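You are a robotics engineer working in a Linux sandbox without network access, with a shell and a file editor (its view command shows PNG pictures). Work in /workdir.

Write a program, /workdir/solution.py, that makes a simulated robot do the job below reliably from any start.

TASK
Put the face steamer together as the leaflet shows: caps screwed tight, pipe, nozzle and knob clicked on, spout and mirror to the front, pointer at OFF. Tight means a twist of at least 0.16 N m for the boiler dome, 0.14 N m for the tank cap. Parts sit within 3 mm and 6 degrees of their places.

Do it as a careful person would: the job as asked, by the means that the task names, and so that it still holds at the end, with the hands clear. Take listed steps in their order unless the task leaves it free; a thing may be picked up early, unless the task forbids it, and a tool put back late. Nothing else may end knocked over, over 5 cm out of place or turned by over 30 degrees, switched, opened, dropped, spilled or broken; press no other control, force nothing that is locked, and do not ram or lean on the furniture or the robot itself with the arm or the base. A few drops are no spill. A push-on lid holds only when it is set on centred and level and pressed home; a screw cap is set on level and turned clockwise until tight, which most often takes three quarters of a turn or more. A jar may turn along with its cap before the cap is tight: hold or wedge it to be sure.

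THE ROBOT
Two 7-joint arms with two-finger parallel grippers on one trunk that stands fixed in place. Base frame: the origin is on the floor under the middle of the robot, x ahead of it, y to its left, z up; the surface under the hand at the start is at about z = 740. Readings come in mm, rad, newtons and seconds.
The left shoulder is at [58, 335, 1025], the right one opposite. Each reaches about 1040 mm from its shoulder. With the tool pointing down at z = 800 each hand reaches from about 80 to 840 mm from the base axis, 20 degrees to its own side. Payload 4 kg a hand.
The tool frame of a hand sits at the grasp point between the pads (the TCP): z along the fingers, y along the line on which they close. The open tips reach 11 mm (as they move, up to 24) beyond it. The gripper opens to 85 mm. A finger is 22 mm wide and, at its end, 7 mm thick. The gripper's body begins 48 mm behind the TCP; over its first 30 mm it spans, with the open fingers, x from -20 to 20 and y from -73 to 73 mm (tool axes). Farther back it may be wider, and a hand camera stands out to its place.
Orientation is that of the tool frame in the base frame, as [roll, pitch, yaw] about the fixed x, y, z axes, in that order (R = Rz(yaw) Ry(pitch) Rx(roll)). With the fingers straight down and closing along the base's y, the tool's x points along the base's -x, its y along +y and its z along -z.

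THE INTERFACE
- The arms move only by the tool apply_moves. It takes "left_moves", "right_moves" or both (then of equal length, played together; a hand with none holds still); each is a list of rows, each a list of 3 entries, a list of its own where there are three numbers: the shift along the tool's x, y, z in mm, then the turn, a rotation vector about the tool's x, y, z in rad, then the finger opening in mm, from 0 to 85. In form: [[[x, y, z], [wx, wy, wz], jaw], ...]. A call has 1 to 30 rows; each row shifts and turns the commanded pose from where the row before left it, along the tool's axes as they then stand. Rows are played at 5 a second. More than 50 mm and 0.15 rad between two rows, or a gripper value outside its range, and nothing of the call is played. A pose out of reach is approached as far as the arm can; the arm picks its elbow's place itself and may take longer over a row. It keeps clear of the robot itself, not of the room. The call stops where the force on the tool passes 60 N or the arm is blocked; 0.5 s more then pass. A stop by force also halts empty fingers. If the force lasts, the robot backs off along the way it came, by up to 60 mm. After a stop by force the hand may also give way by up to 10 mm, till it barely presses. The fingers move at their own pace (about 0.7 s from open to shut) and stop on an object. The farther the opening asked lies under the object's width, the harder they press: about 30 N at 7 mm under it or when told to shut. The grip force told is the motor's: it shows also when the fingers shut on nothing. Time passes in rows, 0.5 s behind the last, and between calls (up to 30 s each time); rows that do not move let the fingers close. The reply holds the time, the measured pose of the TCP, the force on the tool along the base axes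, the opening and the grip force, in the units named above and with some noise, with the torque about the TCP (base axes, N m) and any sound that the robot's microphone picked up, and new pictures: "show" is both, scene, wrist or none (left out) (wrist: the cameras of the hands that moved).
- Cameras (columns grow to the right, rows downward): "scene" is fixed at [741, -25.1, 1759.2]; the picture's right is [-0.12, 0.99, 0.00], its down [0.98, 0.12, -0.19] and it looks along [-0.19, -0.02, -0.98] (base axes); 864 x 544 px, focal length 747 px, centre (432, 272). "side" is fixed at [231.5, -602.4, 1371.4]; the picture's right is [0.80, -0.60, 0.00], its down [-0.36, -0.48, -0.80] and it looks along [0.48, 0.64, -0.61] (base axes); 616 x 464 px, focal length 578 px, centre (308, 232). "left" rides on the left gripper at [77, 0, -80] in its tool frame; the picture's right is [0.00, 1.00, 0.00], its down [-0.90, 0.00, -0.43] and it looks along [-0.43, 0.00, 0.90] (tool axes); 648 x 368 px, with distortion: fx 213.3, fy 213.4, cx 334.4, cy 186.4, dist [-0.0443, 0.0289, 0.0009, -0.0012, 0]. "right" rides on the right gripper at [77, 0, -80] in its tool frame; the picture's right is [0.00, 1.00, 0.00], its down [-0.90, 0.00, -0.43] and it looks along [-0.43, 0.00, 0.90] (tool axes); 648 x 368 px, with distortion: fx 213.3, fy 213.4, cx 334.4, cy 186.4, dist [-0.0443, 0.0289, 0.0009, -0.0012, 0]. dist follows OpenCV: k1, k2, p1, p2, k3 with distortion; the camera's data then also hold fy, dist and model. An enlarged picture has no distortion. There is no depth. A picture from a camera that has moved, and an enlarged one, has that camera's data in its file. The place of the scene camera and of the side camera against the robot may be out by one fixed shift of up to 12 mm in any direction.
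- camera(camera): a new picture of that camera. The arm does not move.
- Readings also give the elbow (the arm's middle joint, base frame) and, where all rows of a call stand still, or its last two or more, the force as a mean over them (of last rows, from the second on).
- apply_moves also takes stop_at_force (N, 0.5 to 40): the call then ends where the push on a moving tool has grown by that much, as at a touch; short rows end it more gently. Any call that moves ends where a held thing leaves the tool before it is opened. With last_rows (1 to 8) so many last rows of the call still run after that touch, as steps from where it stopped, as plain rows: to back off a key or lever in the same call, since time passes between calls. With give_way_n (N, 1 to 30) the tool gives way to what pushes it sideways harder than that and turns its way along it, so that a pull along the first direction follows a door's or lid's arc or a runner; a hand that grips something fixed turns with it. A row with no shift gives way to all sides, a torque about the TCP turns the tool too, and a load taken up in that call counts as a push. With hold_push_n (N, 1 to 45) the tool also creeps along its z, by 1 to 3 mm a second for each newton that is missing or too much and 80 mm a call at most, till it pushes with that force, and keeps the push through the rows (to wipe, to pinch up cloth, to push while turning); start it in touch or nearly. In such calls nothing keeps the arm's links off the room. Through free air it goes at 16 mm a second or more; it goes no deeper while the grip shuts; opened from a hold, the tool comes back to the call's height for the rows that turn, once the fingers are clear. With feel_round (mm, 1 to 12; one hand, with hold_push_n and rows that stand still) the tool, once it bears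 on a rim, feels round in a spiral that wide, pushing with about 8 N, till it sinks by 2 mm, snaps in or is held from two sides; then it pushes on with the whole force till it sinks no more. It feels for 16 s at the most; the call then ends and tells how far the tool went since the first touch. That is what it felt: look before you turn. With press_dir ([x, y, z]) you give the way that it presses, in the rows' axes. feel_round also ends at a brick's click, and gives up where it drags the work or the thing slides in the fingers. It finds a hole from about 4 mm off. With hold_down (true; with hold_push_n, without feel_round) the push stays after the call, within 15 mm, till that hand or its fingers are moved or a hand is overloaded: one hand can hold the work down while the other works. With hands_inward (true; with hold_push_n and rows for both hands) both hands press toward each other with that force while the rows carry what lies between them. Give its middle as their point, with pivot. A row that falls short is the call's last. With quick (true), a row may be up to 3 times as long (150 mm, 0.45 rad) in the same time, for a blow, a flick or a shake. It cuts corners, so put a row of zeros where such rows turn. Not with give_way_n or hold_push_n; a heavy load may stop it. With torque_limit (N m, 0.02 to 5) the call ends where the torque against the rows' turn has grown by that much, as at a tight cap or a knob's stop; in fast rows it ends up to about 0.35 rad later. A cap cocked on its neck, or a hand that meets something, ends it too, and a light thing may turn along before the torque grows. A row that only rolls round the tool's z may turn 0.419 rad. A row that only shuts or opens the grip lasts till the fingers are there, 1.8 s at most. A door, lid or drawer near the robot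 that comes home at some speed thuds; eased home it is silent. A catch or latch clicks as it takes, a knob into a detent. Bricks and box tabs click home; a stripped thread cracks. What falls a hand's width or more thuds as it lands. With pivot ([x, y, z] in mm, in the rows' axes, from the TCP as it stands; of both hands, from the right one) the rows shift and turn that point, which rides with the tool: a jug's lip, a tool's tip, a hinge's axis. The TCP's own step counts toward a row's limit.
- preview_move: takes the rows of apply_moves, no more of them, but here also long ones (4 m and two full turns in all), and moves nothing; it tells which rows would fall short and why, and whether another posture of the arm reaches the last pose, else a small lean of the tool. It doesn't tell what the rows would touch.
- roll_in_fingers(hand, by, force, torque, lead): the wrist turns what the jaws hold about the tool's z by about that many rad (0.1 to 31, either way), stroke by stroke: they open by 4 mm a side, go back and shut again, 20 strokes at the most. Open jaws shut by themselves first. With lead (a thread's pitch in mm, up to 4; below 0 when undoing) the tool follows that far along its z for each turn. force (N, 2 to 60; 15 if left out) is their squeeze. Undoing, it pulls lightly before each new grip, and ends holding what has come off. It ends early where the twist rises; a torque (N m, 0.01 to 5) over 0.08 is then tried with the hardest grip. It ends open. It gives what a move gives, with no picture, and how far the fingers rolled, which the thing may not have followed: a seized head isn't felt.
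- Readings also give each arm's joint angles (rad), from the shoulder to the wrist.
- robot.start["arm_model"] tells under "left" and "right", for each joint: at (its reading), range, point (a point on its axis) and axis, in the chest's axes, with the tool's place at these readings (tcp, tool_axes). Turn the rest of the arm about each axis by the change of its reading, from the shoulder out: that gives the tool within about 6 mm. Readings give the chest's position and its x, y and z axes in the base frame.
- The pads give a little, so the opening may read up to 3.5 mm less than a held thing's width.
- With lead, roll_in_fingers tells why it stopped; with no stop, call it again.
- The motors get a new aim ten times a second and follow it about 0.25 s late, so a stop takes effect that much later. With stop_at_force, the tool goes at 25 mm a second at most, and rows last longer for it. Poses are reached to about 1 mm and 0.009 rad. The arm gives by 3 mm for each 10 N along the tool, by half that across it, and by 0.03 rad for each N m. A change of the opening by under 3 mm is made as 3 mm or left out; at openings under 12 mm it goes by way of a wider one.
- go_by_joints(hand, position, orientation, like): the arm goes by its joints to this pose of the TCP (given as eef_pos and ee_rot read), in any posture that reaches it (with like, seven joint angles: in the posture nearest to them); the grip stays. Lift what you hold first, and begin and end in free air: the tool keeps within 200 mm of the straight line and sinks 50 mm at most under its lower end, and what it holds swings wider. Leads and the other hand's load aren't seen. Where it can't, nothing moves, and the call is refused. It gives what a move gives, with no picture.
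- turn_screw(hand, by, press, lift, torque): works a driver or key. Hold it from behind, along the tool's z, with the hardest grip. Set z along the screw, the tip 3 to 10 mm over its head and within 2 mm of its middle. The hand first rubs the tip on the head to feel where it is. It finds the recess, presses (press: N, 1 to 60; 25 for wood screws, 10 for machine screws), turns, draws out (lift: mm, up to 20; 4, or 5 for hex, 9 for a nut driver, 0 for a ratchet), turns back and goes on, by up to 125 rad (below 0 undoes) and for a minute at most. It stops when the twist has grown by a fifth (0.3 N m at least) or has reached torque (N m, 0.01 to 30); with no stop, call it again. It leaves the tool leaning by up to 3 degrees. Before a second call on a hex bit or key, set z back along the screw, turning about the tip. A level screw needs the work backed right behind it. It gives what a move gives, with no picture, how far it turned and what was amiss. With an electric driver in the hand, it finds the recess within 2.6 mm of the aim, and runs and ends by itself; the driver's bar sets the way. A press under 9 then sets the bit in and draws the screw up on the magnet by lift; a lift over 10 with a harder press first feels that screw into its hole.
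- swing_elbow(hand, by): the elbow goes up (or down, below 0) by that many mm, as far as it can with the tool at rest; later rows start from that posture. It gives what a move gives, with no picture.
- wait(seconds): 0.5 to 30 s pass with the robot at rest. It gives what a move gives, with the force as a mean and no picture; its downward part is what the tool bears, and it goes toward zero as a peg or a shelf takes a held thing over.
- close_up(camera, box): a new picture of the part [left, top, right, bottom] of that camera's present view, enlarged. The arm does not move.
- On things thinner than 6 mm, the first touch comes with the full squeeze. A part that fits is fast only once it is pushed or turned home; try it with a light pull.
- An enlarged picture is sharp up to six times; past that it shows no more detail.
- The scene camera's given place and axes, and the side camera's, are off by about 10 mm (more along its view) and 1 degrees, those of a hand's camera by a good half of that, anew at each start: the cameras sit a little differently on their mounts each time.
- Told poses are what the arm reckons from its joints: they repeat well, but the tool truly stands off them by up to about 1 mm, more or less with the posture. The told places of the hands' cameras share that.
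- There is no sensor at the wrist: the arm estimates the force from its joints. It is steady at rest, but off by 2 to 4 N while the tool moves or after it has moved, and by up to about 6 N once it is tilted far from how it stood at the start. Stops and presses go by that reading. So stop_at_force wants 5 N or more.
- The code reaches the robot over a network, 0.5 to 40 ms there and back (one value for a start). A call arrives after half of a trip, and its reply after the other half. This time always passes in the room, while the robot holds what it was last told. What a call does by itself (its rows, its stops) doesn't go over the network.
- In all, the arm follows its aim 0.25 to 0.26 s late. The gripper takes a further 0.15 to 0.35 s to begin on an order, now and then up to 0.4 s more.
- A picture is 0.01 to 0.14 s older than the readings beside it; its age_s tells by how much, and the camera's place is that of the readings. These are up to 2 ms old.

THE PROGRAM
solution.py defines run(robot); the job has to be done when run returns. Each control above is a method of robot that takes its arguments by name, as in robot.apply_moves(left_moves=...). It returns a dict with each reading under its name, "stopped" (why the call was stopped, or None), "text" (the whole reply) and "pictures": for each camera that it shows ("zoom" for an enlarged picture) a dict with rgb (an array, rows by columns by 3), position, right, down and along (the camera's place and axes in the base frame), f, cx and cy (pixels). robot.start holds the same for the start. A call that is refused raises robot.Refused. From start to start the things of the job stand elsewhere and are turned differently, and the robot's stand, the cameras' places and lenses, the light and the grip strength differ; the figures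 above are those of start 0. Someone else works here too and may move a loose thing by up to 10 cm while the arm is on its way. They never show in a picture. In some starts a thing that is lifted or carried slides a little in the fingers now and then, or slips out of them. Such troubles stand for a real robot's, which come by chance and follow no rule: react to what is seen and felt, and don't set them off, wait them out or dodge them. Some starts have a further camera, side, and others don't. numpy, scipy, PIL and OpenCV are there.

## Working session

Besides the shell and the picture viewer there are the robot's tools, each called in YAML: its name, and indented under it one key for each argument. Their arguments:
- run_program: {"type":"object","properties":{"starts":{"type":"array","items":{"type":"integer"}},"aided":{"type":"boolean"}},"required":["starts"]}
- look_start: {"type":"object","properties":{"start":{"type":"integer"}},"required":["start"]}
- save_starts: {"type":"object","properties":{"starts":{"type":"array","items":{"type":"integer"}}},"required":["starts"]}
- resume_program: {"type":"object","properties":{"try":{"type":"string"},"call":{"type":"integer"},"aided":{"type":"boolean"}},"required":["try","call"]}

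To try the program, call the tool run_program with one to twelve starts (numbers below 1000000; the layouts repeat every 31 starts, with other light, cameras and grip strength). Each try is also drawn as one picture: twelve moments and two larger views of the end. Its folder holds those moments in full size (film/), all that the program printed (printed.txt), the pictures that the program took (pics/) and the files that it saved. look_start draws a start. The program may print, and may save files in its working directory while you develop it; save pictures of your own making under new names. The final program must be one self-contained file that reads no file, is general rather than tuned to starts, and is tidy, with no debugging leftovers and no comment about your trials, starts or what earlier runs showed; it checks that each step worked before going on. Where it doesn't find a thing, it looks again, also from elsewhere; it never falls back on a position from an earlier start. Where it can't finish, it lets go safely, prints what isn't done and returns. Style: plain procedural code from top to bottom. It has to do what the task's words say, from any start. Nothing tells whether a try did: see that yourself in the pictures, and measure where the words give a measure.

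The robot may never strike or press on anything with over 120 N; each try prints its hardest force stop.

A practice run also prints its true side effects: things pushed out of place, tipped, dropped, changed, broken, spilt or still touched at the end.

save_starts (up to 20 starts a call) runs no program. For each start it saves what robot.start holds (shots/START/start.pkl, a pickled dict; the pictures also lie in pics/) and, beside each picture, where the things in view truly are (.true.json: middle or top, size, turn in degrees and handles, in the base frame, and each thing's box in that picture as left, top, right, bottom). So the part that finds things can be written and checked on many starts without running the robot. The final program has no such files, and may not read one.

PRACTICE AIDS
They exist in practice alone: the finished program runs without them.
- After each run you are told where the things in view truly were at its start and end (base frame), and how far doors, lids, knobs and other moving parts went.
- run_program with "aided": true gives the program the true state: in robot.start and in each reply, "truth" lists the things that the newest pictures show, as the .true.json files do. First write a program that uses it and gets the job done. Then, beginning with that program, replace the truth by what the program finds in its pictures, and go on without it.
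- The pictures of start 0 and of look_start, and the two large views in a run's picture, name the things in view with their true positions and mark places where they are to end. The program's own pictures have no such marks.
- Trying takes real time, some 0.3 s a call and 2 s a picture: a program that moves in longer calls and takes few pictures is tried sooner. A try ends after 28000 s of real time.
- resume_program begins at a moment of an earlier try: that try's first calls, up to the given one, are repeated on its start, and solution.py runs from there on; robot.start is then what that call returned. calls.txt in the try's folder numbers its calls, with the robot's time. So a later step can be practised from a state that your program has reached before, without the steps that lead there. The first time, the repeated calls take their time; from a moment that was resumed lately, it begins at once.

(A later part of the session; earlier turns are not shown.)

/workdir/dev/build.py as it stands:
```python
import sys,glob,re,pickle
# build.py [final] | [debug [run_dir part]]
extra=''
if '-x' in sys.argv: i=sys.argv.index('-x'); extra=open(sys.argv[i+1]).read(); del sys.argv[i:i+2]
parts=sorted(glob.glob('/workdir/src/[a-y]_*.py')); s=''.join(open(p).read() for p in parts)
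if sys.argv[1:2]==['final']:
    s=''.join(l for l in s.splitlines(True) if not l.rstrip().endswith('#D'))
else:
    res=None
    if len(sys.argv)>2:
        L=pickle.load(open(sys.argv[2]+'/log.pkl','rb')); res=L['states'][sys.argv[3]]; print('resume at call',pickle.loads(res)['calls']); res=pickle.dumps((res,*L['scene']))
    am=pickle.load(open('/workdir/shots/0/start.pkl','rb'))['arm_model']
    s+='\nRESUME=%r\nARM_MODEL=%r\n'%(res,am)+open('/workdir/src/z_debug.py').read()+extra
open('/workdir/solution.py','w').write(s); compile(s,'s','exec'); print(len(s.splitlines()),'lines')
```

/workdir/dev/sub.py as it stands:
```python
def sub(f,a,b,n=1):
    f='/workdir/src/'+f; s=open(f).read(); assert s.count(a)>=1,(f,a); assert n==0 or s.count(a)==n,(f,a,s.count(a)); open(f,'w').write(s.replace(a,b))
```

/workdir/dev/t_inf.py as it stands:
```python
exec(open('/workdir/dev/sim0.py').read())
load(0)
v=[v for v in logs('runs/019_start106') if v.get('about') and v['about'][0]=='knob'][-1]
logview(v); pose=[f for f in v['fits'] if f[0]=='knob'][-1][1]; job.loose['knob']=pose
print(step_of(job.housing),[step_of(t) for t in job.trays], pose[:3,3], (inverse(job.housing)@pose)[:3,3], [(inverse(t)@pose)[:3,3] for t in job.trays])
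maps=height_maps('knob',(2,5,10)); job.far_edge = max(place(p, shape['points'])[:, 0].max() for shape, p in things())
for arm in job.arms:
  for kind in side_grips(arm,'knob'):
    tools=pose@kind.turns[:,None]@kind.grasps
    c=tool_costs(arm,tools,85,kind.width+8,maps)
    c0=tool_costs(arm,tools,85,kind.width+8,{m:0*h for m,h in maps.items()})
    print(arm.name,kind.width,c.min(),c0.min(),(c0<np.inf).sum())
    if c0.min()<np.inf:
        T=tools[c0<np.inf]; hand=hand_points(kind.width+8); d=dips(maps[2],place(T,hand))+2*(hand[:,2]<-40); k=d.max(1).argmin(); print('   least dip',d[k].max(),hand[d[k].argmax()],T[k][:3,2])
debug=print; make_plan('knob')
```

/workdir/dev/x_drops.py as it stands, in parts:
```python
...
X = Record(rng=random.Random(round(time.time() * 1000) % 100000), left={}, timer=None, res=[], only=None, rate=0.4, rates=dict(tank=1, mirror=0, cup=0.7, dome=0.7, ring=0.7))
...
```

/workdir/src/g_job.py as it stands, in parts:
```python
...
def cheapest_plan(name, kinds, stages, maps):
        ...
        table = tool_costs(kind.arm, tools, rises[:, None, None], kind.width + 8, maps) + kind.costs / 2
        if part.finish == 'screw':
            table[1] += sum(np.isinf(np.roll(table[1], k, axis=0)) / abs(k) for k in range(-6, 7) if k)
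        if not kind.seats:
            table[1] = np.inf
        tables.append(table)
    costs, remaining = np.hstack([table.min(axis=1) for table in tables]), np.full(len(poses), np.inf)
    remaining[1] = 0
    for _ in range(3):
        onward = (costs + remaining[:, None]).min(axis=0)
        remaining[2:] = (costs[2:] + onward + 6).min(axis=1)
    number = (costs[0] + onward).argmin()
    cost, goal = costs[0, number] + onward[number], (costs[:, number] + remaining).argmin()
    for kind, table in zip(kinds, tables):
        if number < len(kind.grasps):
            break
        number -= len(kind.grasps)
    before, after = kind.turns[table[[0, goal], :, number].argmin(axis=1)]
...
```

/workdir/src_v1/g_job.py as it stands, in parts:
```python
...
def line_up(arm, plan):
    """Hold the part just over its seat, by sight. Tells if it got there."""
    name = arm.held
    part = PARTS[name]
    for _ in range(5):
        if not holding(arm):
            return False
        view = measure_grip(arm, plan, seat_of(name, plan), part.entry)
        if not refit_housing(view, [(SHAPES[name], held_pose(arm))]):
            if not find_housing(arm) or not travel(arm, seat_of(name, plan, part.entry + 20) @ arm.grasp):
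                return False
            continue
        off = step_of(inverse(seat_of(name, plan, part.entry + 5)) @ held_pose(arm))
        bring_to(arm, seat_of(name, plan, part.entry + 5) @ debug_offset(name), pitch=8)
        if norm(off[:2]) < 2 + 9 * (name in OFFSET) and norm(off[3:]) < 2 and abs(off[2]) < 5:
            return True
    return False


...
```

```bash
cd /workdir && export OMP_NUM_THREADS=1 && python3 - <<'E'
exec(open('dev/sub.py').read())
sub('g_job.py', "    for _ in range(3):\n        onward", "    for _ in range(5):\n        onward")
E
python3 dev/t_inf.py 2>&1| tail -1; python3 - <<'E'
s=open('/workdir/dev/x_drops.py').read()
s+="\nX.rate=0; X.rates=dict(mirror=1)\n"
open('/workdir/dev/x_mirror.py','w').write(s)
E
python3 dev/build.py debug -x dev/x_mirror.py
```

```text
plan knob right cost 40.8 w 28.0 lean -175 tilt 179->180 tool -6/-1->-5/-0 wind 19->42 bend 62->37 staged
1799 lines
```

run_program:
  starts: [155,156,157,158,159,160,161,163,166,170,171,174]
  aided: true

```text
start 155: the program ran to its end; ended at 714 s after 392 calls; force stops 0; side effects: none; picture: runs/022_start155/film.png
truly, at the start (base frame, mm): steamer housing middle [642.0, 15.0, 772.0], turned -91.0 degrees; boiler cup middle [521.0, 212.0, 772.0], turned -88.0 degrees; sealing ring middle [711.0, 345.0, 755.0], turned -88.0 degrees; herb basket middle [716.0, 220.0, 759.0], turned -88.0 degrees; cucumber chunk middle [668.0, 278.0, 764.0], turned -88.0 degrees; water tank middle [520.0, -301.0, 790.0], turned -91.0 degrees; filter cartridge middle [622.0, -182.0, 779.0], turned -91.0 degrees; battery pack middle [620.0, -302.0, 772.0], turned -91.0 degrees; scent vial middle [571.0, -242.0, 768.0], turned -91.0 degrees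; stem mirror middle [717.0, -309.0, 821.0], turned -91.0 degrees; boiler dome middle [521.0, 337.0, 783.0], turned -88.0 degrees; steam pipe middle [616.0, 211.0, 771.0], turned -88.0 degrees; nozzle head middle [617.0, 347.0, 769.0], turned -123.0 degrees; tank cap middle [522.0, -181.0, 758.0], turned -91.0 degrees; timer knob middle [717.0, -179.0, 753.0], turned -41.0 degrees; blue boiler tray middle [618.0, 276.0, 746.0], turned -88.0 degrees
truly, at the end (base frame, mm): steamer housing middle [642.0, 15.0, 772.0], turned -92.0 degrees; boiler cup middle [658.0, 67.0, 794.0], turned -99.0 degrees; sealing ring middle [658.0, 67.0, 808.0], turned -109.0 degrees; herb basket middle [657.0, 66.0, 817.0], turned -99.0 degrees; cucumber chunk middle [658.0, 65.0, 826.0], turned -109.0 degrees; water tank middle [662.0, -41.0, 818.0], turned -3.0 degrees; filter cartridge middle [662.0, -39.0, 839.0], turned -83.0 degrees; battery pack middle [594.0, -43.0, 794.0], turned -92.0 degrees; scent vial middle [596.0, 16.0, 796.0], turned -62.0 degrees; stem mirror middle [801.0, -298.0, 745.0], turned 13.0 degrees; boiler dome middle [658.0, 67.0, 832.0], turned 92.0 degrees; steam pipe middle [658.0, 67.0, 882.0], turned -100.0 degrees; nozzle head middle [648.0, 67.0, 920.0], turned -92.0 degrees; tank cap middle [662.0, -41.0, 866.0], turned 67.0 degrees; timer knob middle [593.0, 74.0, 801.0], turned -92.0 degrees; blue boiler tray middle [618.0, 276.0, 746.0], turned -88.0 degrees
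cup 35, tank 46, filter 27, ring 41, basket 26, cucumber 27, dome 83, cap 101, knob 36, vial 27, battery 38, pipe 45, nozzle 40, mirror FAIL

start 156: the program ran to its end; ended at 729 s after 406 calls; force stops 0; side effects: none; picture: runs/022_start156/film.png
truly, at the start (base frame, mm): steamer housing middle [644.0, 99.0, 772.0], turned -103.0 degrees; boiler cup middle [524.0, 302.0, 772.0], turned -92.0 degrees; sealing ring middle [723.0, 422.0, 755.0], turned -92.0 degrees; herb basket middle [719.0, 297.0, 759.0], turned -92.0 degrees; cucumber chunk middle [676.0, 358.0, 764.0], turned -92.0 degrees; water tank middle [519.0, -233.0, 790.0], turned -91.0 degrees; filter cartridge middle [621.0, -115.0, 779.0], turned -91.0 degrees; battery pack middle [619.0, -235.0, 772.0], turned -91.0 degrees; scent vial middle [570.0, -174.0, 768.0], turned -91.0 degrees; stem mirror middle [716.0, -241.0, 821.0], turned -91.0 degrees; boiler dome middle [533.0, 427.0, 783.0], turned -92.0 degrees; steam pipe middle [619.0, 294.0, 771.0], turned -92.0 degrees; nozzle head middle [630.0, 430.0, 769.0], turned -127.0 degrees; tank cap middle [521.0, -113.0, 758.0], turned -91.0 degrees; timer knob middle [716.0, -111.0, 753.0], turned -41.0 degrees; blue boiler tray middle [626.0, 359.0, 746.0], turned -92.0 degrees
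truly, at the end (base frame, mm): steamer housing middle [645.0, 99.0, 772.0], turned -103.0 degrees; boiler cup middle [671.0, 146.0, 794.0], turned -108.0 degrees; sealing ring middle [670.0, 146.0, 808.0], turned -111.0 degrees; herb basket middle [670.0, 146.0, 817.0], turned -105.0 degrees; cucumber chunk middle [672.0, 147.0, 826.0], turned -116.0 degrees; water tank middle [654.0, 40.0, 818.0], turned -104.0 degrees; filter cartridge middle [653.0, 40.0, 839.0], turned -74.0 degrees; battery pack middle [587.0, 51.0, 794.0], turned -103.0 degrees; scent vial middle [600.0, 109.0, 796.0], turned -75.0 degrees; stem mirror middle [704.0, 84.0, 849.0], turned -102.0 degrees; boiler dome middle [671.0, 146.0, 832.0], turned 85.0 degrees; steam pipe middle [671.0, 146.0, 882.0], turned -105.0 degrees; nozzle head middle [661.0, 149.0, 921.0], turned -103.0 degrees; tank cap middle [654.0, 40.0, 866.0], turned 125.0 degrees; timer knob middle [609.0, 167.0, 801.0], turned -103.0 degrees; towel middle [622.0, -488.0, 761.0], its own corners [[533.0, -457.0, 743.0], [656.0, -532.0, 743.0], [766.0, -508.0, 743.0], [540.0, -420.0, 743.0]], 26% lying open
cup 33, tank 29, filter 27, ring 35, basket 25, cucumber 25, dome 86, cap 80, knob 43, vial 30, battery 29, pipe 45, nozzle 38, mirror* 131

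start 157: the program ran to its end; ended at 1648 s after 687 calls; force stops 0; side effects: none; picture: runs/022_start157/film.png
truly, at the start (base frame, mm): steamer housing middle [593.0, 50.0, 772.0], turned -92.0 degrees; boiler cup middle [515.0, 267.0, 772.0], turned -92.0 degrees; sealing ring middle [715.0, 383.0, 755.0], turned -92.0 degrees; herb basket middle [710.0, 258.0, 759.0], turned -92.0 degrees; cucumber chunk middle [667.0, 320.0, 764.0], turned -92.0 degrees; water tank middle [511.0, -258.0, 790.0], turned -90.0 degrees; filter cartridge middle [611.0, -138.0, 779.0], turned -90.0 degrees; battery pack middle [611.0, -258.0, 772.0], turned -90.0 degrees; scent vial middle [561.0, -198.0, 768.0], turned -90.0 degrees; stem mirror middle [708.0, -263.0, 821.0], turned -90.0 degrees; boiler dome middle [525.0, 391.0, 783.0], turned -92.0 degrees; steam pipe middle [610.0, 258.0, 771.0], turned -92.0 degrees; nozzle head middle [622.0, 393.0, 769.0], turned -127.0 degrees; tank cap middle [511.0, -138.0, 758.0], turned -90.0 degrees; timer knob middle [706.0, -133.0, 753.0], turned -40.0 degrees; blue boiler tray middle [617.0, 322.0, 746.0], turned -92.0 degrees
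truly, at the end (base frame, mm): steamer housing middle [593.0, 50.0, 772.0], turned -92.0 degrees; boiler cup middle [609.0, 102.0, 794.0], turned -109.0 degrees; sealing ring middle [609.0, 102.0, 808.0], turned -121.0 degrees; herb basket middle [609.0, 101.0, 817.0], turned -115.0 degrees; cucumber chunk middle [609.0, 102.0, 826.0], turned -115.0 degrees; water tank middle [613.0, -6.0, 818.0], turned -3.0 degrees; filter cartridge middle [612.0, -5.0, 839.0], turned -83.0 degrees; battery pack middle [545.0, -8.0, 794.0], turned -93.0 degrees; scent vial middle [547.0, 52.0, 796.0], turned -62.0 degrees; stem mirror middle [654.0, 45.0, 849.0], turned -92.0 degrees; boiler dome middle [610.0, 101.0, 832.0], turned 75.0 degrees; steam pipe middle [610.0, 101.0, 882.0], turned -105.0 degrees; nozzle head middle [600.0, 102.0, 921.0], turned -93.0 degrees; tank cap middle [613.0, -6.0, 866.0], turned 47.0 degrees; timer knob middle [545.0, 110.0, 801.0], turned -94.0 degrees; blue boiler tray middle [618.0, 322.0, 746.0], turned -92.0 degrees
cup 36, tank 81, filter 27, ring 42, basket 25, cucumber 27, dome 88, cap 85, knob 48, vial 28, battery 28, pipe 46, nozzle 42, mirror* 975

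start 158: the program ran to its end; ended at 1314 s after 552 calls; force stops 0; side effects: none; picture: runs/022_start158/film.png
truly, at the start (base frame, mm): steamer housing middle [680.0, -1.0, 772.0], turned -76.0 degrees; boiler cup middle [562.0, 215.0, 772.0], turned -89.0 degrees; sealing ring middle [754.0, 345.0, 755.0], turned -89.0 degrees; herb basket middle [757.0, 220.0, 759.0], turned -89.0 degrees; cucumber chunk middle [711.0, 279.0, 764.0], turned -89.0 degrees; water tank middle [555.0, -328.0, 790.0], turned -97.0 degrees; filter cartridge middle [670.0, -222.0, 779.0], turned -97.0 degrees; battery pack middle [654.0, -341.0, 772.0], turned -97.0 degrees; scent vial middle [613.0, -275.0, 768.0], turned -97.0 degrees; stem mirror middle [750.0, -358.0, 821.0], turned -97.0 degrees; boiler dome middle [564.0, 340.0, 783.0], turned -89.0 degrees; steam pipe middle [657.0, 212.0, 771.0], turned -89.0 degrees; nozzle head middle [661.0, 348.0, 769.0], turned -124.0 degrees; tank cap middle [571.0, -209.0, 758.0], turned -97.0 degrees; timer knob middle [765.0, -229.0, 753.0], turned -47.0 degrees; blue tank tray middle [657.0, -281.0, 752.0], turned -97.0 degrees
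truly, at the end (base frame, mm): steamer housing middle [682.0, 0.0, 772.0], turned -80.0 degrees; boiler cup middle [687.0, 54.0, 794.0], turned -107.0 degrees; sealing ring middle [687.0, 53.0, 808.0], turned -126.0 degrees; herb basket middle [687.0, 53.0, 817.0], turned -97.0 degrees; cucumber chunk middle [687.0, 54.0, 826.0], turned -107.0 degrees; water tank middle [714.0, -50.0, 818.0], turned 10.0 degrees; filter cartridge middle [714.0, -51.0, 839.0], turned -90.0 degrees; battery pack middle [648.0, -67.0, 794.0], turned -80.0 degrees; scent vial middle [637.0, -8.0, 796.0], turned -47.0 degrees; stem mirror middle [739.0, 9.0, 849.0], turned -80.0 degrees; boiler dome middle [687.0, 54.0, 832.0], turned 85.0 degrees; steam pipe middle [687.0, 54.0, 882.0], turned -95.0 degrees; nozzle head middle [678.0, 52.0, 921.0], turned -80.0 degrees; tank cap middle [714.0, -50.0, 866.0], turned 113.0 degrees; timer knob middle [622.0, 48.0, 801.0], turned -80.0 degrees; blue tank tray middle [657.0, -283.0, 752.0], turned -98.0 degrees
cup 34, tank 34, filter 39, ring 40, basket 24, cucumber 26, dome 89, cap 125, knob 27, vial 27, battery 28, pipe 44, nozzle 41, mirror* 666

start 159: the program ran to its end; ended at 856 s after 459 calls; force stops 0; side effects: none; picture: runs/022_start159/film.png
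truly, at the start (base frame, mm): steamer housing middle [645.0, -48.0, 772.0], turned -81.0 degrees; boiler cup middle [568.0, 150.0, 772.0], turned -91.0 degrees; sealing ring middle [765.0, 272.0, 755.0], turned -91.0 degrees; herb basket middle [763.0, 147.0, 759.0], turned -91.0 degrees; cucumber chunk middle [719.0, 208.0, 764.0], turned -91.0 degrees; water tank middle [569.0, -386.0, 790.0], turned -92.0 degrees; filter cartridge middle [672.0, -269.0, 779.0], turned -92.0 degrees; battery pack middle [669.0, -389.0, 772.0], turned -92.0 degrees; scent vial middle [620.0, -328.0, 768.0], turned -92.0 degrees; stem mirror middle [765.0, -397.0, 821.0], turned -92.0 degrees; boiler dome middle [575.0, 275.0, 783.0], turned -91.0 degrees; steam pipe middle [663.0, 144.0, 771.0], turned -91.0 degrees; nozzle head middle [672.0, 279.0, 769.0], turned -126.0 degrees; tank cap middle [572.0, -266.0, 758.0], turned -92.0 degrees; timer knob middle [767.0, -267.0, 753.0], turned -42.0 degrees; blue tank tray middle [665.0, -329.0, 752.0], turned -92.0 degrees
truly, at the end (base frame, mm): steamer housing middle [646.0, -47.0, 772.0], turned -81.0 degrees; boiler cup middle [652.0, 6.0, 794.0], turned -103.0 degrees; sealing ring middle [652.0, 6.0, 808.0], turned -112.0 degrees; herb basket middle [652.0, 5.0, 817.0], turned -112.0 degrees; cucumber chunk middle [652.0, 5.0, 826.0], turned -113.0 degrees; water tank middle [676.0, -98.0, 818.0], turned -81.0 degrees; filter cartridge middle [676.0, -99.0, 839.0], turned -83.0 degrees; battery pack middle [610.0, -114.0, 794.0], turned -81.0 degrees; scent vial middle [600.0, -55.0, 796.0], turned -43.0 degrees; stem mirror middle [703.0, -41.0, 849.0], turned -81.0 degrees; boiler dome middle [652.0, 6.0, 832.0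], turned 78.0 degrees; steam pipe middle [652.0, 6.0, 882.0], turned -102.0 degrees; nozzle head middle [643.0, 5.0, 921.0], turned -81.0 degrees; tank cap middle [676.0, -98.0, 866.0], turned 97.0 degrees; timer knob middle [587.0, 2.0, 801.0], turned -82.0 degrees; blue tank tray middle [665.0, -331.0, 752.0], turned -92.0 degrees
cup 34, tank 33, filter 28, ring 41, basket 26, cucumber 26, dome 101, cap 103, knob 44, vial 27, battery 73, pipe 44, nozzle 39, mirror* 166

start 160: the program ran to its end; ended at 1312 s after 576 calls; force stops 0; side effects: none; picture: runs/022_start160/film.png
truly, at the start (base frame, mm): steamer housing middle [647.0, 48.0, 772.0], turned -82.0 degrees; boiler cup middle [567.0, 250.0, 772.0], turned -90.0 degrees; sealing ring middle [762.0, 375.0, 755.0], turned -90.0 degrees; herb basket middle [762.0, 250.0, 759.0], turned -90.0 degrees; cucumber chunk middle [717.0, 310.0, 764.0], turned -90.0 degrees; water tank middle [569.0, -282.0, 790.0], turned -97.0 degrees; filter cartridge middle [683.0, -174.0, 779.0], turned -97.0 degrees; battery pack middle [669.0, -294.0, 772.0], turned -97.0 degrees; scent vial middle [626.0, -228.0, 768.0], turned -97.0 degrees; stem mirror middle [764.0, -310.0, 821.0], turned -97.0 degrees; boiler dome middle [572.0, 375.0, 783.0], turned -90.0 degrees; steam pipe middle [662.0, 245.0, 771.0], turned -90.0 degrees; nozzle head middle [669.0, 381.0, 769.0], turned -125.0 degrees; tank cap middle [583.0, -163.0, 758.0], turned -97.0 degrees; timer knob middle [778.0, -181.0, 753.0], turned -47.0 degrees; blue boiler tray middle [667.0, 310.0, 746.0], turned -90.0 degrees
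truly, at the end (base frame, mm): steamer housing middle [642.0, 50.0, 772.0], turned -92.0 degrees; boiler cup middle [658.0, 102.0, 794.0], turned -112.0 degrees; sealing ring middle [658.0, 101.0, 808.0], turned -142.0 degrees; herb basket middle [657.0, 101.0, 817.0], turned -112.0 degrees; cucumber chunk middle [657.0, 102.0, 826.0], turned -121.0 degrees; water tank middle [662.0, -6.0, 818.0], turned -93.0 degrees; filter cartridge middle [661.0, -6.0, 839.0], turned -92.0 degrees; battery pack middle [594.0, -8.0, 794.0], turned -92.0 degrees; scent vial middle [596.0, 51.0, 796.0], turned -69.0 degrees; stem mirror middle [702.0, 46.0, 849.0], turned -92.0 degrees; boiler dome middle [658.0, 102.0, 832.0], turned 68.0 degrees; steam pipe middle [658.0, 102.0, 882.0], turned -103.0 degrees; nozzle head middle [648.0, 102.0, 920.0], turned -92.0 degrees; tank cap middle [662.0, -6.0, 866.0], turned 90.0 degrees; timer knob middle [593.0, 110.0, 801.0], turned -92.0 degrees; blue boiler tray middle [667.0, 310.0, 746.0], turned -90.0 degrees
cup 34, tank 45, filter 27, ring 41, basket 25, cucumber 26, dome 88, cap 106, knob 36, vial 28, battery 28, pipe 45, nozzle 39, mirror* 676

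start 161: the program ran to its end; ended at 1329 s after 621 calls; force stops 0; side effects: none; picture: runs/022_start161/film.png
truly, at the start (base frame, mm): steamer housing middle [590.0, -12.0, 772.0], turned -90.0 degrees; boiler cup middle [525.0, 193.0, 772.0], turned -93.0 degrees; sealing ring middle [726.0, 309.0, 755.0], turned -93.0 degrees; herb basket middle [720.0, 184.0, 759.0], turned -93.0 degrees; cucumber chunk middle [678.0, 246.0, 764.0], turned -93.0 degrees; water tank middle [527.0, -343.0, 790.0], turned -84.0 degrees; filter cartridge middle [614.0, -213.0, 779.0], turned -84.0 degrees; battery pack middle [626.0, -333.0, 772.0], turned -84.0 degrees; scent vial middle [570.0, -278.0, 768.0], turned -84.0 degrees; stem mirror middle [723.0, -328.0, 821.0], turned -84.0 degrees; boiler dome middle [536.0, 318.0, 783.0], turned -93.0 degrees; steam pipe middle [620.0, 184.0, 771.0], turned -93.0 degrees; nozzle head middle [633.0, 319.0, 769.0], turned -128.0 degrees; tank cap middle [514.0, -223.0, 758.0], turned -84.0 degrees; timer knob middle [708.0, -199.0, 753.0], turned -34.0 degrees; blue boiler tray middle [628.0, 249.0, 746.0], turned -93.0 degrees
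truly, at the end (base frame, mm): steamer housing middle [589.0, -12.0, 772.0], turned -91.0 degrees; boiler cup middle [606.0, 39.0, 794.0], turned -114.0 degrees; sealing ring middle [605.0, 40.0, 808.0], turned -114.0 degrees; herb basket middle [606.0, 39.0, 817.0], turned -114.0 degrees; cucumber chunk middle [606.0, 39.0, 826.0], turned -114.0 degrees; water tank middle [610.0, -68.0, 818.0], turned -2.0 degrees; filter cartridge middle [611.0, -67.0, 839.0], turned -76.0 degrees; battery pack middle [542.0, -72.0, 794.0], turned 88.0 degrees; scent vial middle [544.0, -11.0, 796.0], turned -45.0 degrees; stem mirror middle [651.0, -16.0, 849.0], turned -91.0 degrees; boiler dome middle [606.0, 39.0, 832.0], turned 76.0 degrees; steam pipe middle [606.0, 39.0, 882.0], turned -104.0 degrees; nozzle head middle [596.0, 40.0, 920.0], turned -91.0 degrees; tank cap middle [610.0, -68.0, 866.0], turned 67.0 degrees; timer knob middle [541.0, 47.0, 801.0], turned -90.0 degrees; blue tank tray middle [615.0, -266.0, 752.0], turned -83.0 degrees
cup 35, tank 33, filter 28, ring 41, basket 25, cucumber 27, dome 100, cap 109, knob 47, vial 30, battery 34, pipe 44, nozzle 160, mirror* 547

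start 163: the program ran to its end; ended at 1623 s after 691 calls; force stops 0; side effects: none; picture: runs/022_start163/film.png
truly, at the start (base frame, mm): steamer housing middle [673.0, 54.0, 772.0], turned -95.0 degrees; boiler cup middle [576.0, 255.0, 772.0], turned -92.0 degrees; sealing ring middle [775.0, 374.0, 755.0], turned -92.0 degrees; herb basket middle [771.0, 249.0, 759.0], turned -92.0 degrees; cucumber chunk middle [728.0, 310.0, 764.0], turned -92.0 degrees; water tank middle [579.0, -296.0, 790.0], turned -83.0 degrees; filter cartridge middle [664.0, -165.0, 779.0], turned -83.0 degrees; battery pack middle [678.0, -284.0, 772.0], turned -83.0 degrees; scent vial middle [621.0, -230.0, 768.0], turned -83.0 degrees; stem mirror middle [775.0, -278.0, 821.0], turned -83.0 degrees; boiler dome middle [585.0, 379.0, 783.0], turned -92.0 degrees; steam pipe middle [671.0, 247.0, 771.0], turned -92.0 degrees; nozzle head middle [682.0, 382.0, 769.0], turned -127.0 degrees; tank cap middle [565.0, -177.0, 758.0], turned -83.0 degrees; timer knob middle [758.0, -149.0, 753.0], turned -33.0 degrees; blue boiler tray middle [678.0, 312.0, 746.0], turned -92.0 degrees
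truly, at the end (base frame, mm): steamer housing middle [671.0, 54.0, 772.0], turned -97.0 degrees; boiler cup middle [692.0, 104.0, 794.0], turned -99.0 degrees; sealing ring middle [692.0, 104.0, 808.0], turned -129.0 degrees; herb basket middle [692.0, 104.0, 817.0], turned -109.0 degrees; cucumber chunk middle [692.0, 104.0, 826.0], turned -108.0 degrees; water tank middle [686.0, -3.0, 818.0], turned -8.0 degrees; filter cartridge middle [685.0, -2.0, 839.0], turned -81.0 degrees; battery pack middle [619.0, 1.0, 794.0], turned -97.0 degrees; scent vial middle [626.0, 60.0, 796.0], turned -61.0 degrees; stem mirror middle [732.0, 44.0, 849.0], turned -97.0 degrees; boiler dome middle [692.0, 104.0, 832.0], turned 81.0 degrees; steam pipe middle [692.0, 104.0, 882.0], turned -98.0 degrees; nozzle head middle [683.0, 105.0, 920.0], turned -97.0 degrees; tank cap middle [686.0, -3.0, 866.0], turned 109.0 degrees; timer knob middle [629.0, 118.0, 801.0], turned -96.0 degrees; blue boiler tray middle [678.0, 312.0, 746.0], turned -92.0 degrees
cup 34, tank 39, filter 27, ring 40, basket 25, cucumber 26, dome 84, cap 112, knob 43, vial 29, battery 29, pipe 44, nozzle 40, mirror* 970

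start 166: the program ran to its end; ended at 943 s after 505 calls; force stops 0; side effects: none; picture: runs/022_start166/film.png
truly, at the start (base frame, mm): steamer housing middle [693.0, 13.0, 772.0], turned -90.0 degrees; boiler cup middle [564.0, 208.0, 772.0], turned -93.0 degrees; sealing ring middle [765.0, 322.0, 755.0], turned -93.0 degrees; herb basket middle [759.0, 198.0, 759.0], turned -93.0 degrees; cucumber chunk middle [717.0, 260.0, 764.0], turned -93.0 degrees; water tank middle [562.0, -311.0, 790.0], turned -98.0 degrees; filter cartridge middle [678.0, -206.0, 779.0], turned -98.0 degrees; battery pack middle [661.0, -325.0, 772.0], turned -98.0 degrees; scent vial middle [620.0, -258.0, 768.0], turned -98.0 degrees; stem mirror middle [757.0, -343.0, 821.0], turned -98.0 degrees; boiler dome middle [575.0, 332.0, 783.0], turned -93.0 degrees; steam pipe middle [659.0, 198.0, 771.0], turned -93.0 degrees; nozzle head middle [672.0, 333.0, 769.0], turned -128.0 degrees; tank cap middle [579.0, -192.0, 758.0], turned -98.0 degrees; timer knob middle [772.0, -214.0, 753.0], turned -48.0 degrees; blue tank tray middle [665.0, -265.0, 752.0], turned -98.0 degrees
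truly, at the end (base frame, mm): steamer housing middle [692.0, 14.0, 772.0], turned -92.0 degrees; boiler cup middle [708.0, 66.0, 794.0], turned -104.0 degrees; sealing ring middle [708.0, 66.0, 808.0], turned -111.0 degrees; herb basket middle [708.0, 65.0, 817.0], turned -104.0 degrees; cucumber chunk middle [709.0, 65.0, 826.0], turned -114.0 degrees; water tank middle [712.0, -42.0, 818.0], turned -93.0 degrees; filter cartridge middle [710.0, -41.0, 839.0], turned -79.0 degrees; battery pack middle [644.0, -44.0, 794.0], turned -92.0 degrees; scent vial middle [646.0, 16.0, 796.0], turned -70.0 degrees; stem mirror middle [754.0, 10.0, 849.0], turned -91.0 degrees; boiler dome middle [709.0, 66.0, 832.0], turned 56.0 degrees; steam pipe middle [709.0, 66.0, 882.0], turned -105.0 degrees; nozzle head middle [700.0, 66.0, 922.0], turned -93.0 degrees; tank cap middle [712.0, -42.0, 866.0], turned 99.0 degrees; timer knob middle [644.0, 74.0, 801.0], turned -93.0 degrees; blue tank tray middle [664.0, -267.0, 752.0], turned -98.0 degrees
cup 35, tank 44, filter 28, ring 40, basket 25, cucumber 26, dome 110, cap 120, knob 55, vial 28, battery 29, pipe 44, nozzle 40, mirror* 249

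start 170: the program ran to its end; ended at 1737 s after 777 calls; force stops 0; side effects: none; picture: runs/022_start170/film.png
truly, at the start (base frame, mm): steamer housing middle [690.0, -52.0, 772.0], turned -92.0 degrees; boiler cup middle [567.0, 150.0, 772.0], turned -90.0 degrees; sealing ring middle [762.0, 275.0, 755.0], turned -90.0 degrees; herb basket middle [762.0, 150.0, 759.0], turned -90.0 degrees; cucumber chunk middle [717.0, 210.0, 764.0], turned -90.0 degrees; water tank middle [576.0, -377.0, 790.0], turned -87.0 degrees; filter cartridge middle [669.0, -252.0, 779.0], turned -87.0 degrees; battery pack middle [676.0, -372.0, 772.0], turned -87.0 degrees; scent vial middle [623.0, -315.0, 768.0], turned -87.0 degrees; stem mirror middle [773.0, -372.0, 821.0], turned -87.0 degrees; boiler dome middle [572.0, 275.0, 783.0], turned -90.0 degrees; steam pipe middle [662.0, 145.0, 771.0], turned -90.0 degrees; nozzle head middle [669.0, 281.0, 769.0], turned -125.0 degrees; tank cap middle [569.0, -257.0, 758.0], turned -87.0 degrees; timer knob middle [764.0, -242.0, 753.0], turned -37.0 degrees; blue tank tray middle [668.0, -312.0, 752.0], turned -87.0 degrees
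truly, at the end (base frame, mm): steamer housing middle [691.0, -52.0, 772.0], turned -93.0 degrees; boiler cup middle [709.0, -1.0, 794.0], turned -134.0 degrees; sealing ring middle [709.0, -1.0, 808.0], turned -73.0 degrees; herb basket middle [708.0, -1.0, 817.0], turned -98.0 degrees; cucumber chunk middle [708.0, -2.0, 826.0], turned -103.0 degrees; water tank middle [710.0, -108.0, 818.0], turned -4.0 degrees; filter cartridge middle [710.0, -108.0, 839.0], turned -70.0 degrees; battery pack middle [642.0, -110.0, 794.0], turned -93.0 degrees; scent vial middle [646.0, -49.0, 796.0], turned -50.0 degrees; stem mirror middle [754.0, -58.0, 849.0], turned -93.0 degrees; boiler dome middle [709.0, -1.0, 832.0], turned 34.0 degrees; steam pipe middle [709.0, -1.0, 882.0], turned -103.0 degrees; nozzle head middle [700.0, -1.0, 921.0], turned -93.0 degrees; tank cap middle [710.0, -108.0, 866.0], turned 117.0 degrees; timer knob middle [644.0, 9.0, 801.0], turned -93.0 degrees; blue tank tray middle [668.0, -314.0, 752.0], turned -87.0 degrees
cup 101, tank 38, filter 28, ring 105, basket 26, cucumber 26, dome 124, cap 104, knob 47, vial 29, battery 169, pipe 45, nozzle 41, mirror* 781

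start 171: the program ran to its end; ended at 1196 s after 566 calls; force stops 0; side effects: none; picture: runs/022_start171/film.png
truly, at the start (base frame, mm): steamer housing middle [647.0, -60.0, 772.0], turned -88.0 degrees; boiler cup middle [567.0, 150.0, 772.0], turned -90.0 degrees; sealing ring middle [762.0, 275.0, 755.0], turned -90.0 degrees; herb basket middle [762.0, 150.0, 759.0], turned -90.0 degrees; cucumber chunk middle [717.0, 210.0, 764.0], turned -90.0 degrees; water tank middle [551.0, -384.0, 790.0], turned -93.0 degrees; filter cartridge middle [658.0, -271.0, 779.0], turned -93.0 degrees; battery pack middle [651.0, -390.0, 772.0], turned -93.0 degrees; scent vial middle [604.0, -328.0, 768.0], turned -93.0 degrees; stem mirror middle [747.0, -401.0, 821.0], turned -93.0 degrees; boiler dome middle [572.0, 275.0, 783.0], turned -90.0 degrees; steam pipe middle [662.0, 145.0, 771.0], turned -90.0 degrees; nozzle head middle [669.0, 281.0, 769.0], turned -125.0 degrees; tank cap middle [558.0, -265.0, 758.0], turned -93.0 degrees; timer knob middle [753.0, -271.0, 753.0], turned -43.0 degrees; blue boiler tray middle [667.0, 210.0, 746.0], turned -90.0 degrees
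truly, at the end (base frame, mm): steamer housing middle [647.0, -60.0, 772.0], turned -89.0 degrees; boiler cup middle [661.0, -8.0, 794.0], turned -89.0 degrees; sealing ring middle [661.0, -8.0, 808.0], turned -110.0 degrees; herb basket middle [661.0, -8.0, 817.0], turned -98.0 degrees; cucumber chunk middle [660.0, -7.0, 826.0], turned -110.0 degrees; water tank middle [670.0, -115.0, 818.0], turned 1.0 degrees; filter cartridge middle [670.0, -114.0, 839.0], turned -82.0 degrees; battery pack middle [603.0, -121.0, 794.0], turned -88.0 degrees; scent vial middle [602.0, -61.0, 796.0], turned -52.0 degrees; stem mirror middle [710.0, -60.0, 849.0], turned -89.0 degrees; boiler dome middle [661.0, -8.0, 832.0], turned 55.0 degrees; steam pipe middle [661.0, -8.0, 882.0], turned -109.0 degrees; nozzle head middle [651.0, -8.0, 921.0], turned -90.0 degrees; tank cap middle [670.0, -115.0, 866.0], turned 30.0 degrees; timer knob middle [596.0, -3.0, 801.0], turned -88.0 degrees; blue tank tray middle [649.0, -333.0, 752.0], turned -94.0 degrees
cup 35, tank 34, filter 28, ring 41, basket 26, cucumber 26, dome 126, cap 87, knob 43, vial 33, battery 36, pipe 46, nozzle 41, mirror* 523

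start 174: the program ran to its end; ended at 1448 s after 619 calls; force stops 0; side effects: none; picture: runs/022_start174/film.png
truly, at the start (base frame, mm): steamer housing middle [613.0, -54.0, 772.0], turned -78.0 degrees; boiler cup middle [494.0, 165.0, 772.0], turned -96.0 degrees; sealing ring middle [701.0, 270.0, 755.0], turned -96.0 degrees; herb basket middle [688.0, 145.0, 759.0], turned -96.0 degrees; cucumber chunk middle [650.0, 209.0, 764.0], turned -96.0 degrees; water tank middle [507.0, -369.0, 790.0], turned -91.0 degrees; filter cartridge middle [609.0, -251.0, 779.0], turned -91.0 degrees; battery pack middle [607.0, -371.0, 772.0], turned -91.0 degrees; scent vial middle [558.0, -310.0, 768.0], turned -91.0 degrees; stem mirror middle [704.0, -378.0, 821.0], turned -91.0 degrees; boiler dome middle [512.0, 289.0, 783.0], turned -96.0 degrees; steam pipe middle [588.0, 150.0, 771.0], turned -96.0 degrees; nozzle head middle [609.0, 285.0, 769.0], turned -131.0 degrees; tank cap middle [509.0, -249.0, 758.0], turned -91.0 degrees; timer knob middle [704.0, -248.0, 753.0], turned -41.0 degrees; blue boiler tray middle [600.0, 215.0, 746.0], turned -96.0 degrees
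truly, at the end (base frame, mm): steamer housing middle [613.0, -52.0, 772.0], turned -78.0 degrees; boiler cup middle [617.0, 1.0, 794.0], turned -104.0 degrees; sealing ring middle [616.0, 1.0, 808.0], turned -127.0 degrees; herb basket middle [617.0, 2.0, 817.0], turned -114.0 degrees; cucumber chunk middle [617.0, 2.0, 826.0], turned -114.0 degrees; water tank middle [646.0, -102.0, 818.0], turned -79.0 degrees; filter cartridge middle [645.0, -102.0, 839.0], turned -78.0 degrees; battery pack middle [580.0, -121.0, 794.0], turned -78.0 degrees; scent vial middle [568.0, -61.0, 796.0], turned -40.0 degrees; stem mirror middle [289.0, -153.0, 745.0], turned -64.0 degrees; boiler dome middle [617.0, 2.0, 832.0], turned 76.0 degrees; steam pipe middle [617.0, 2.0, 882.0], turned -105.0 degrees; nozzle head middle [607.0, 0.0, 921.0], turned -79.0 degrees; tank cap middle [646.0, -102.0, 866.0], turned 68.0 degrees; timer knob middle [552.0, -6.0, 801.0], turned -79.0 degrees; blue tank tray middle [603.0, -311.0, 752.0], turned -91.0 degrees
cup 34, tank 50, filter 28, ring 40, basket 25, cucumber 26, dome 109, cap 146, knob 37, vial 27, battery 28, pipe 44, nozzle 40, mirror FAIL
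```

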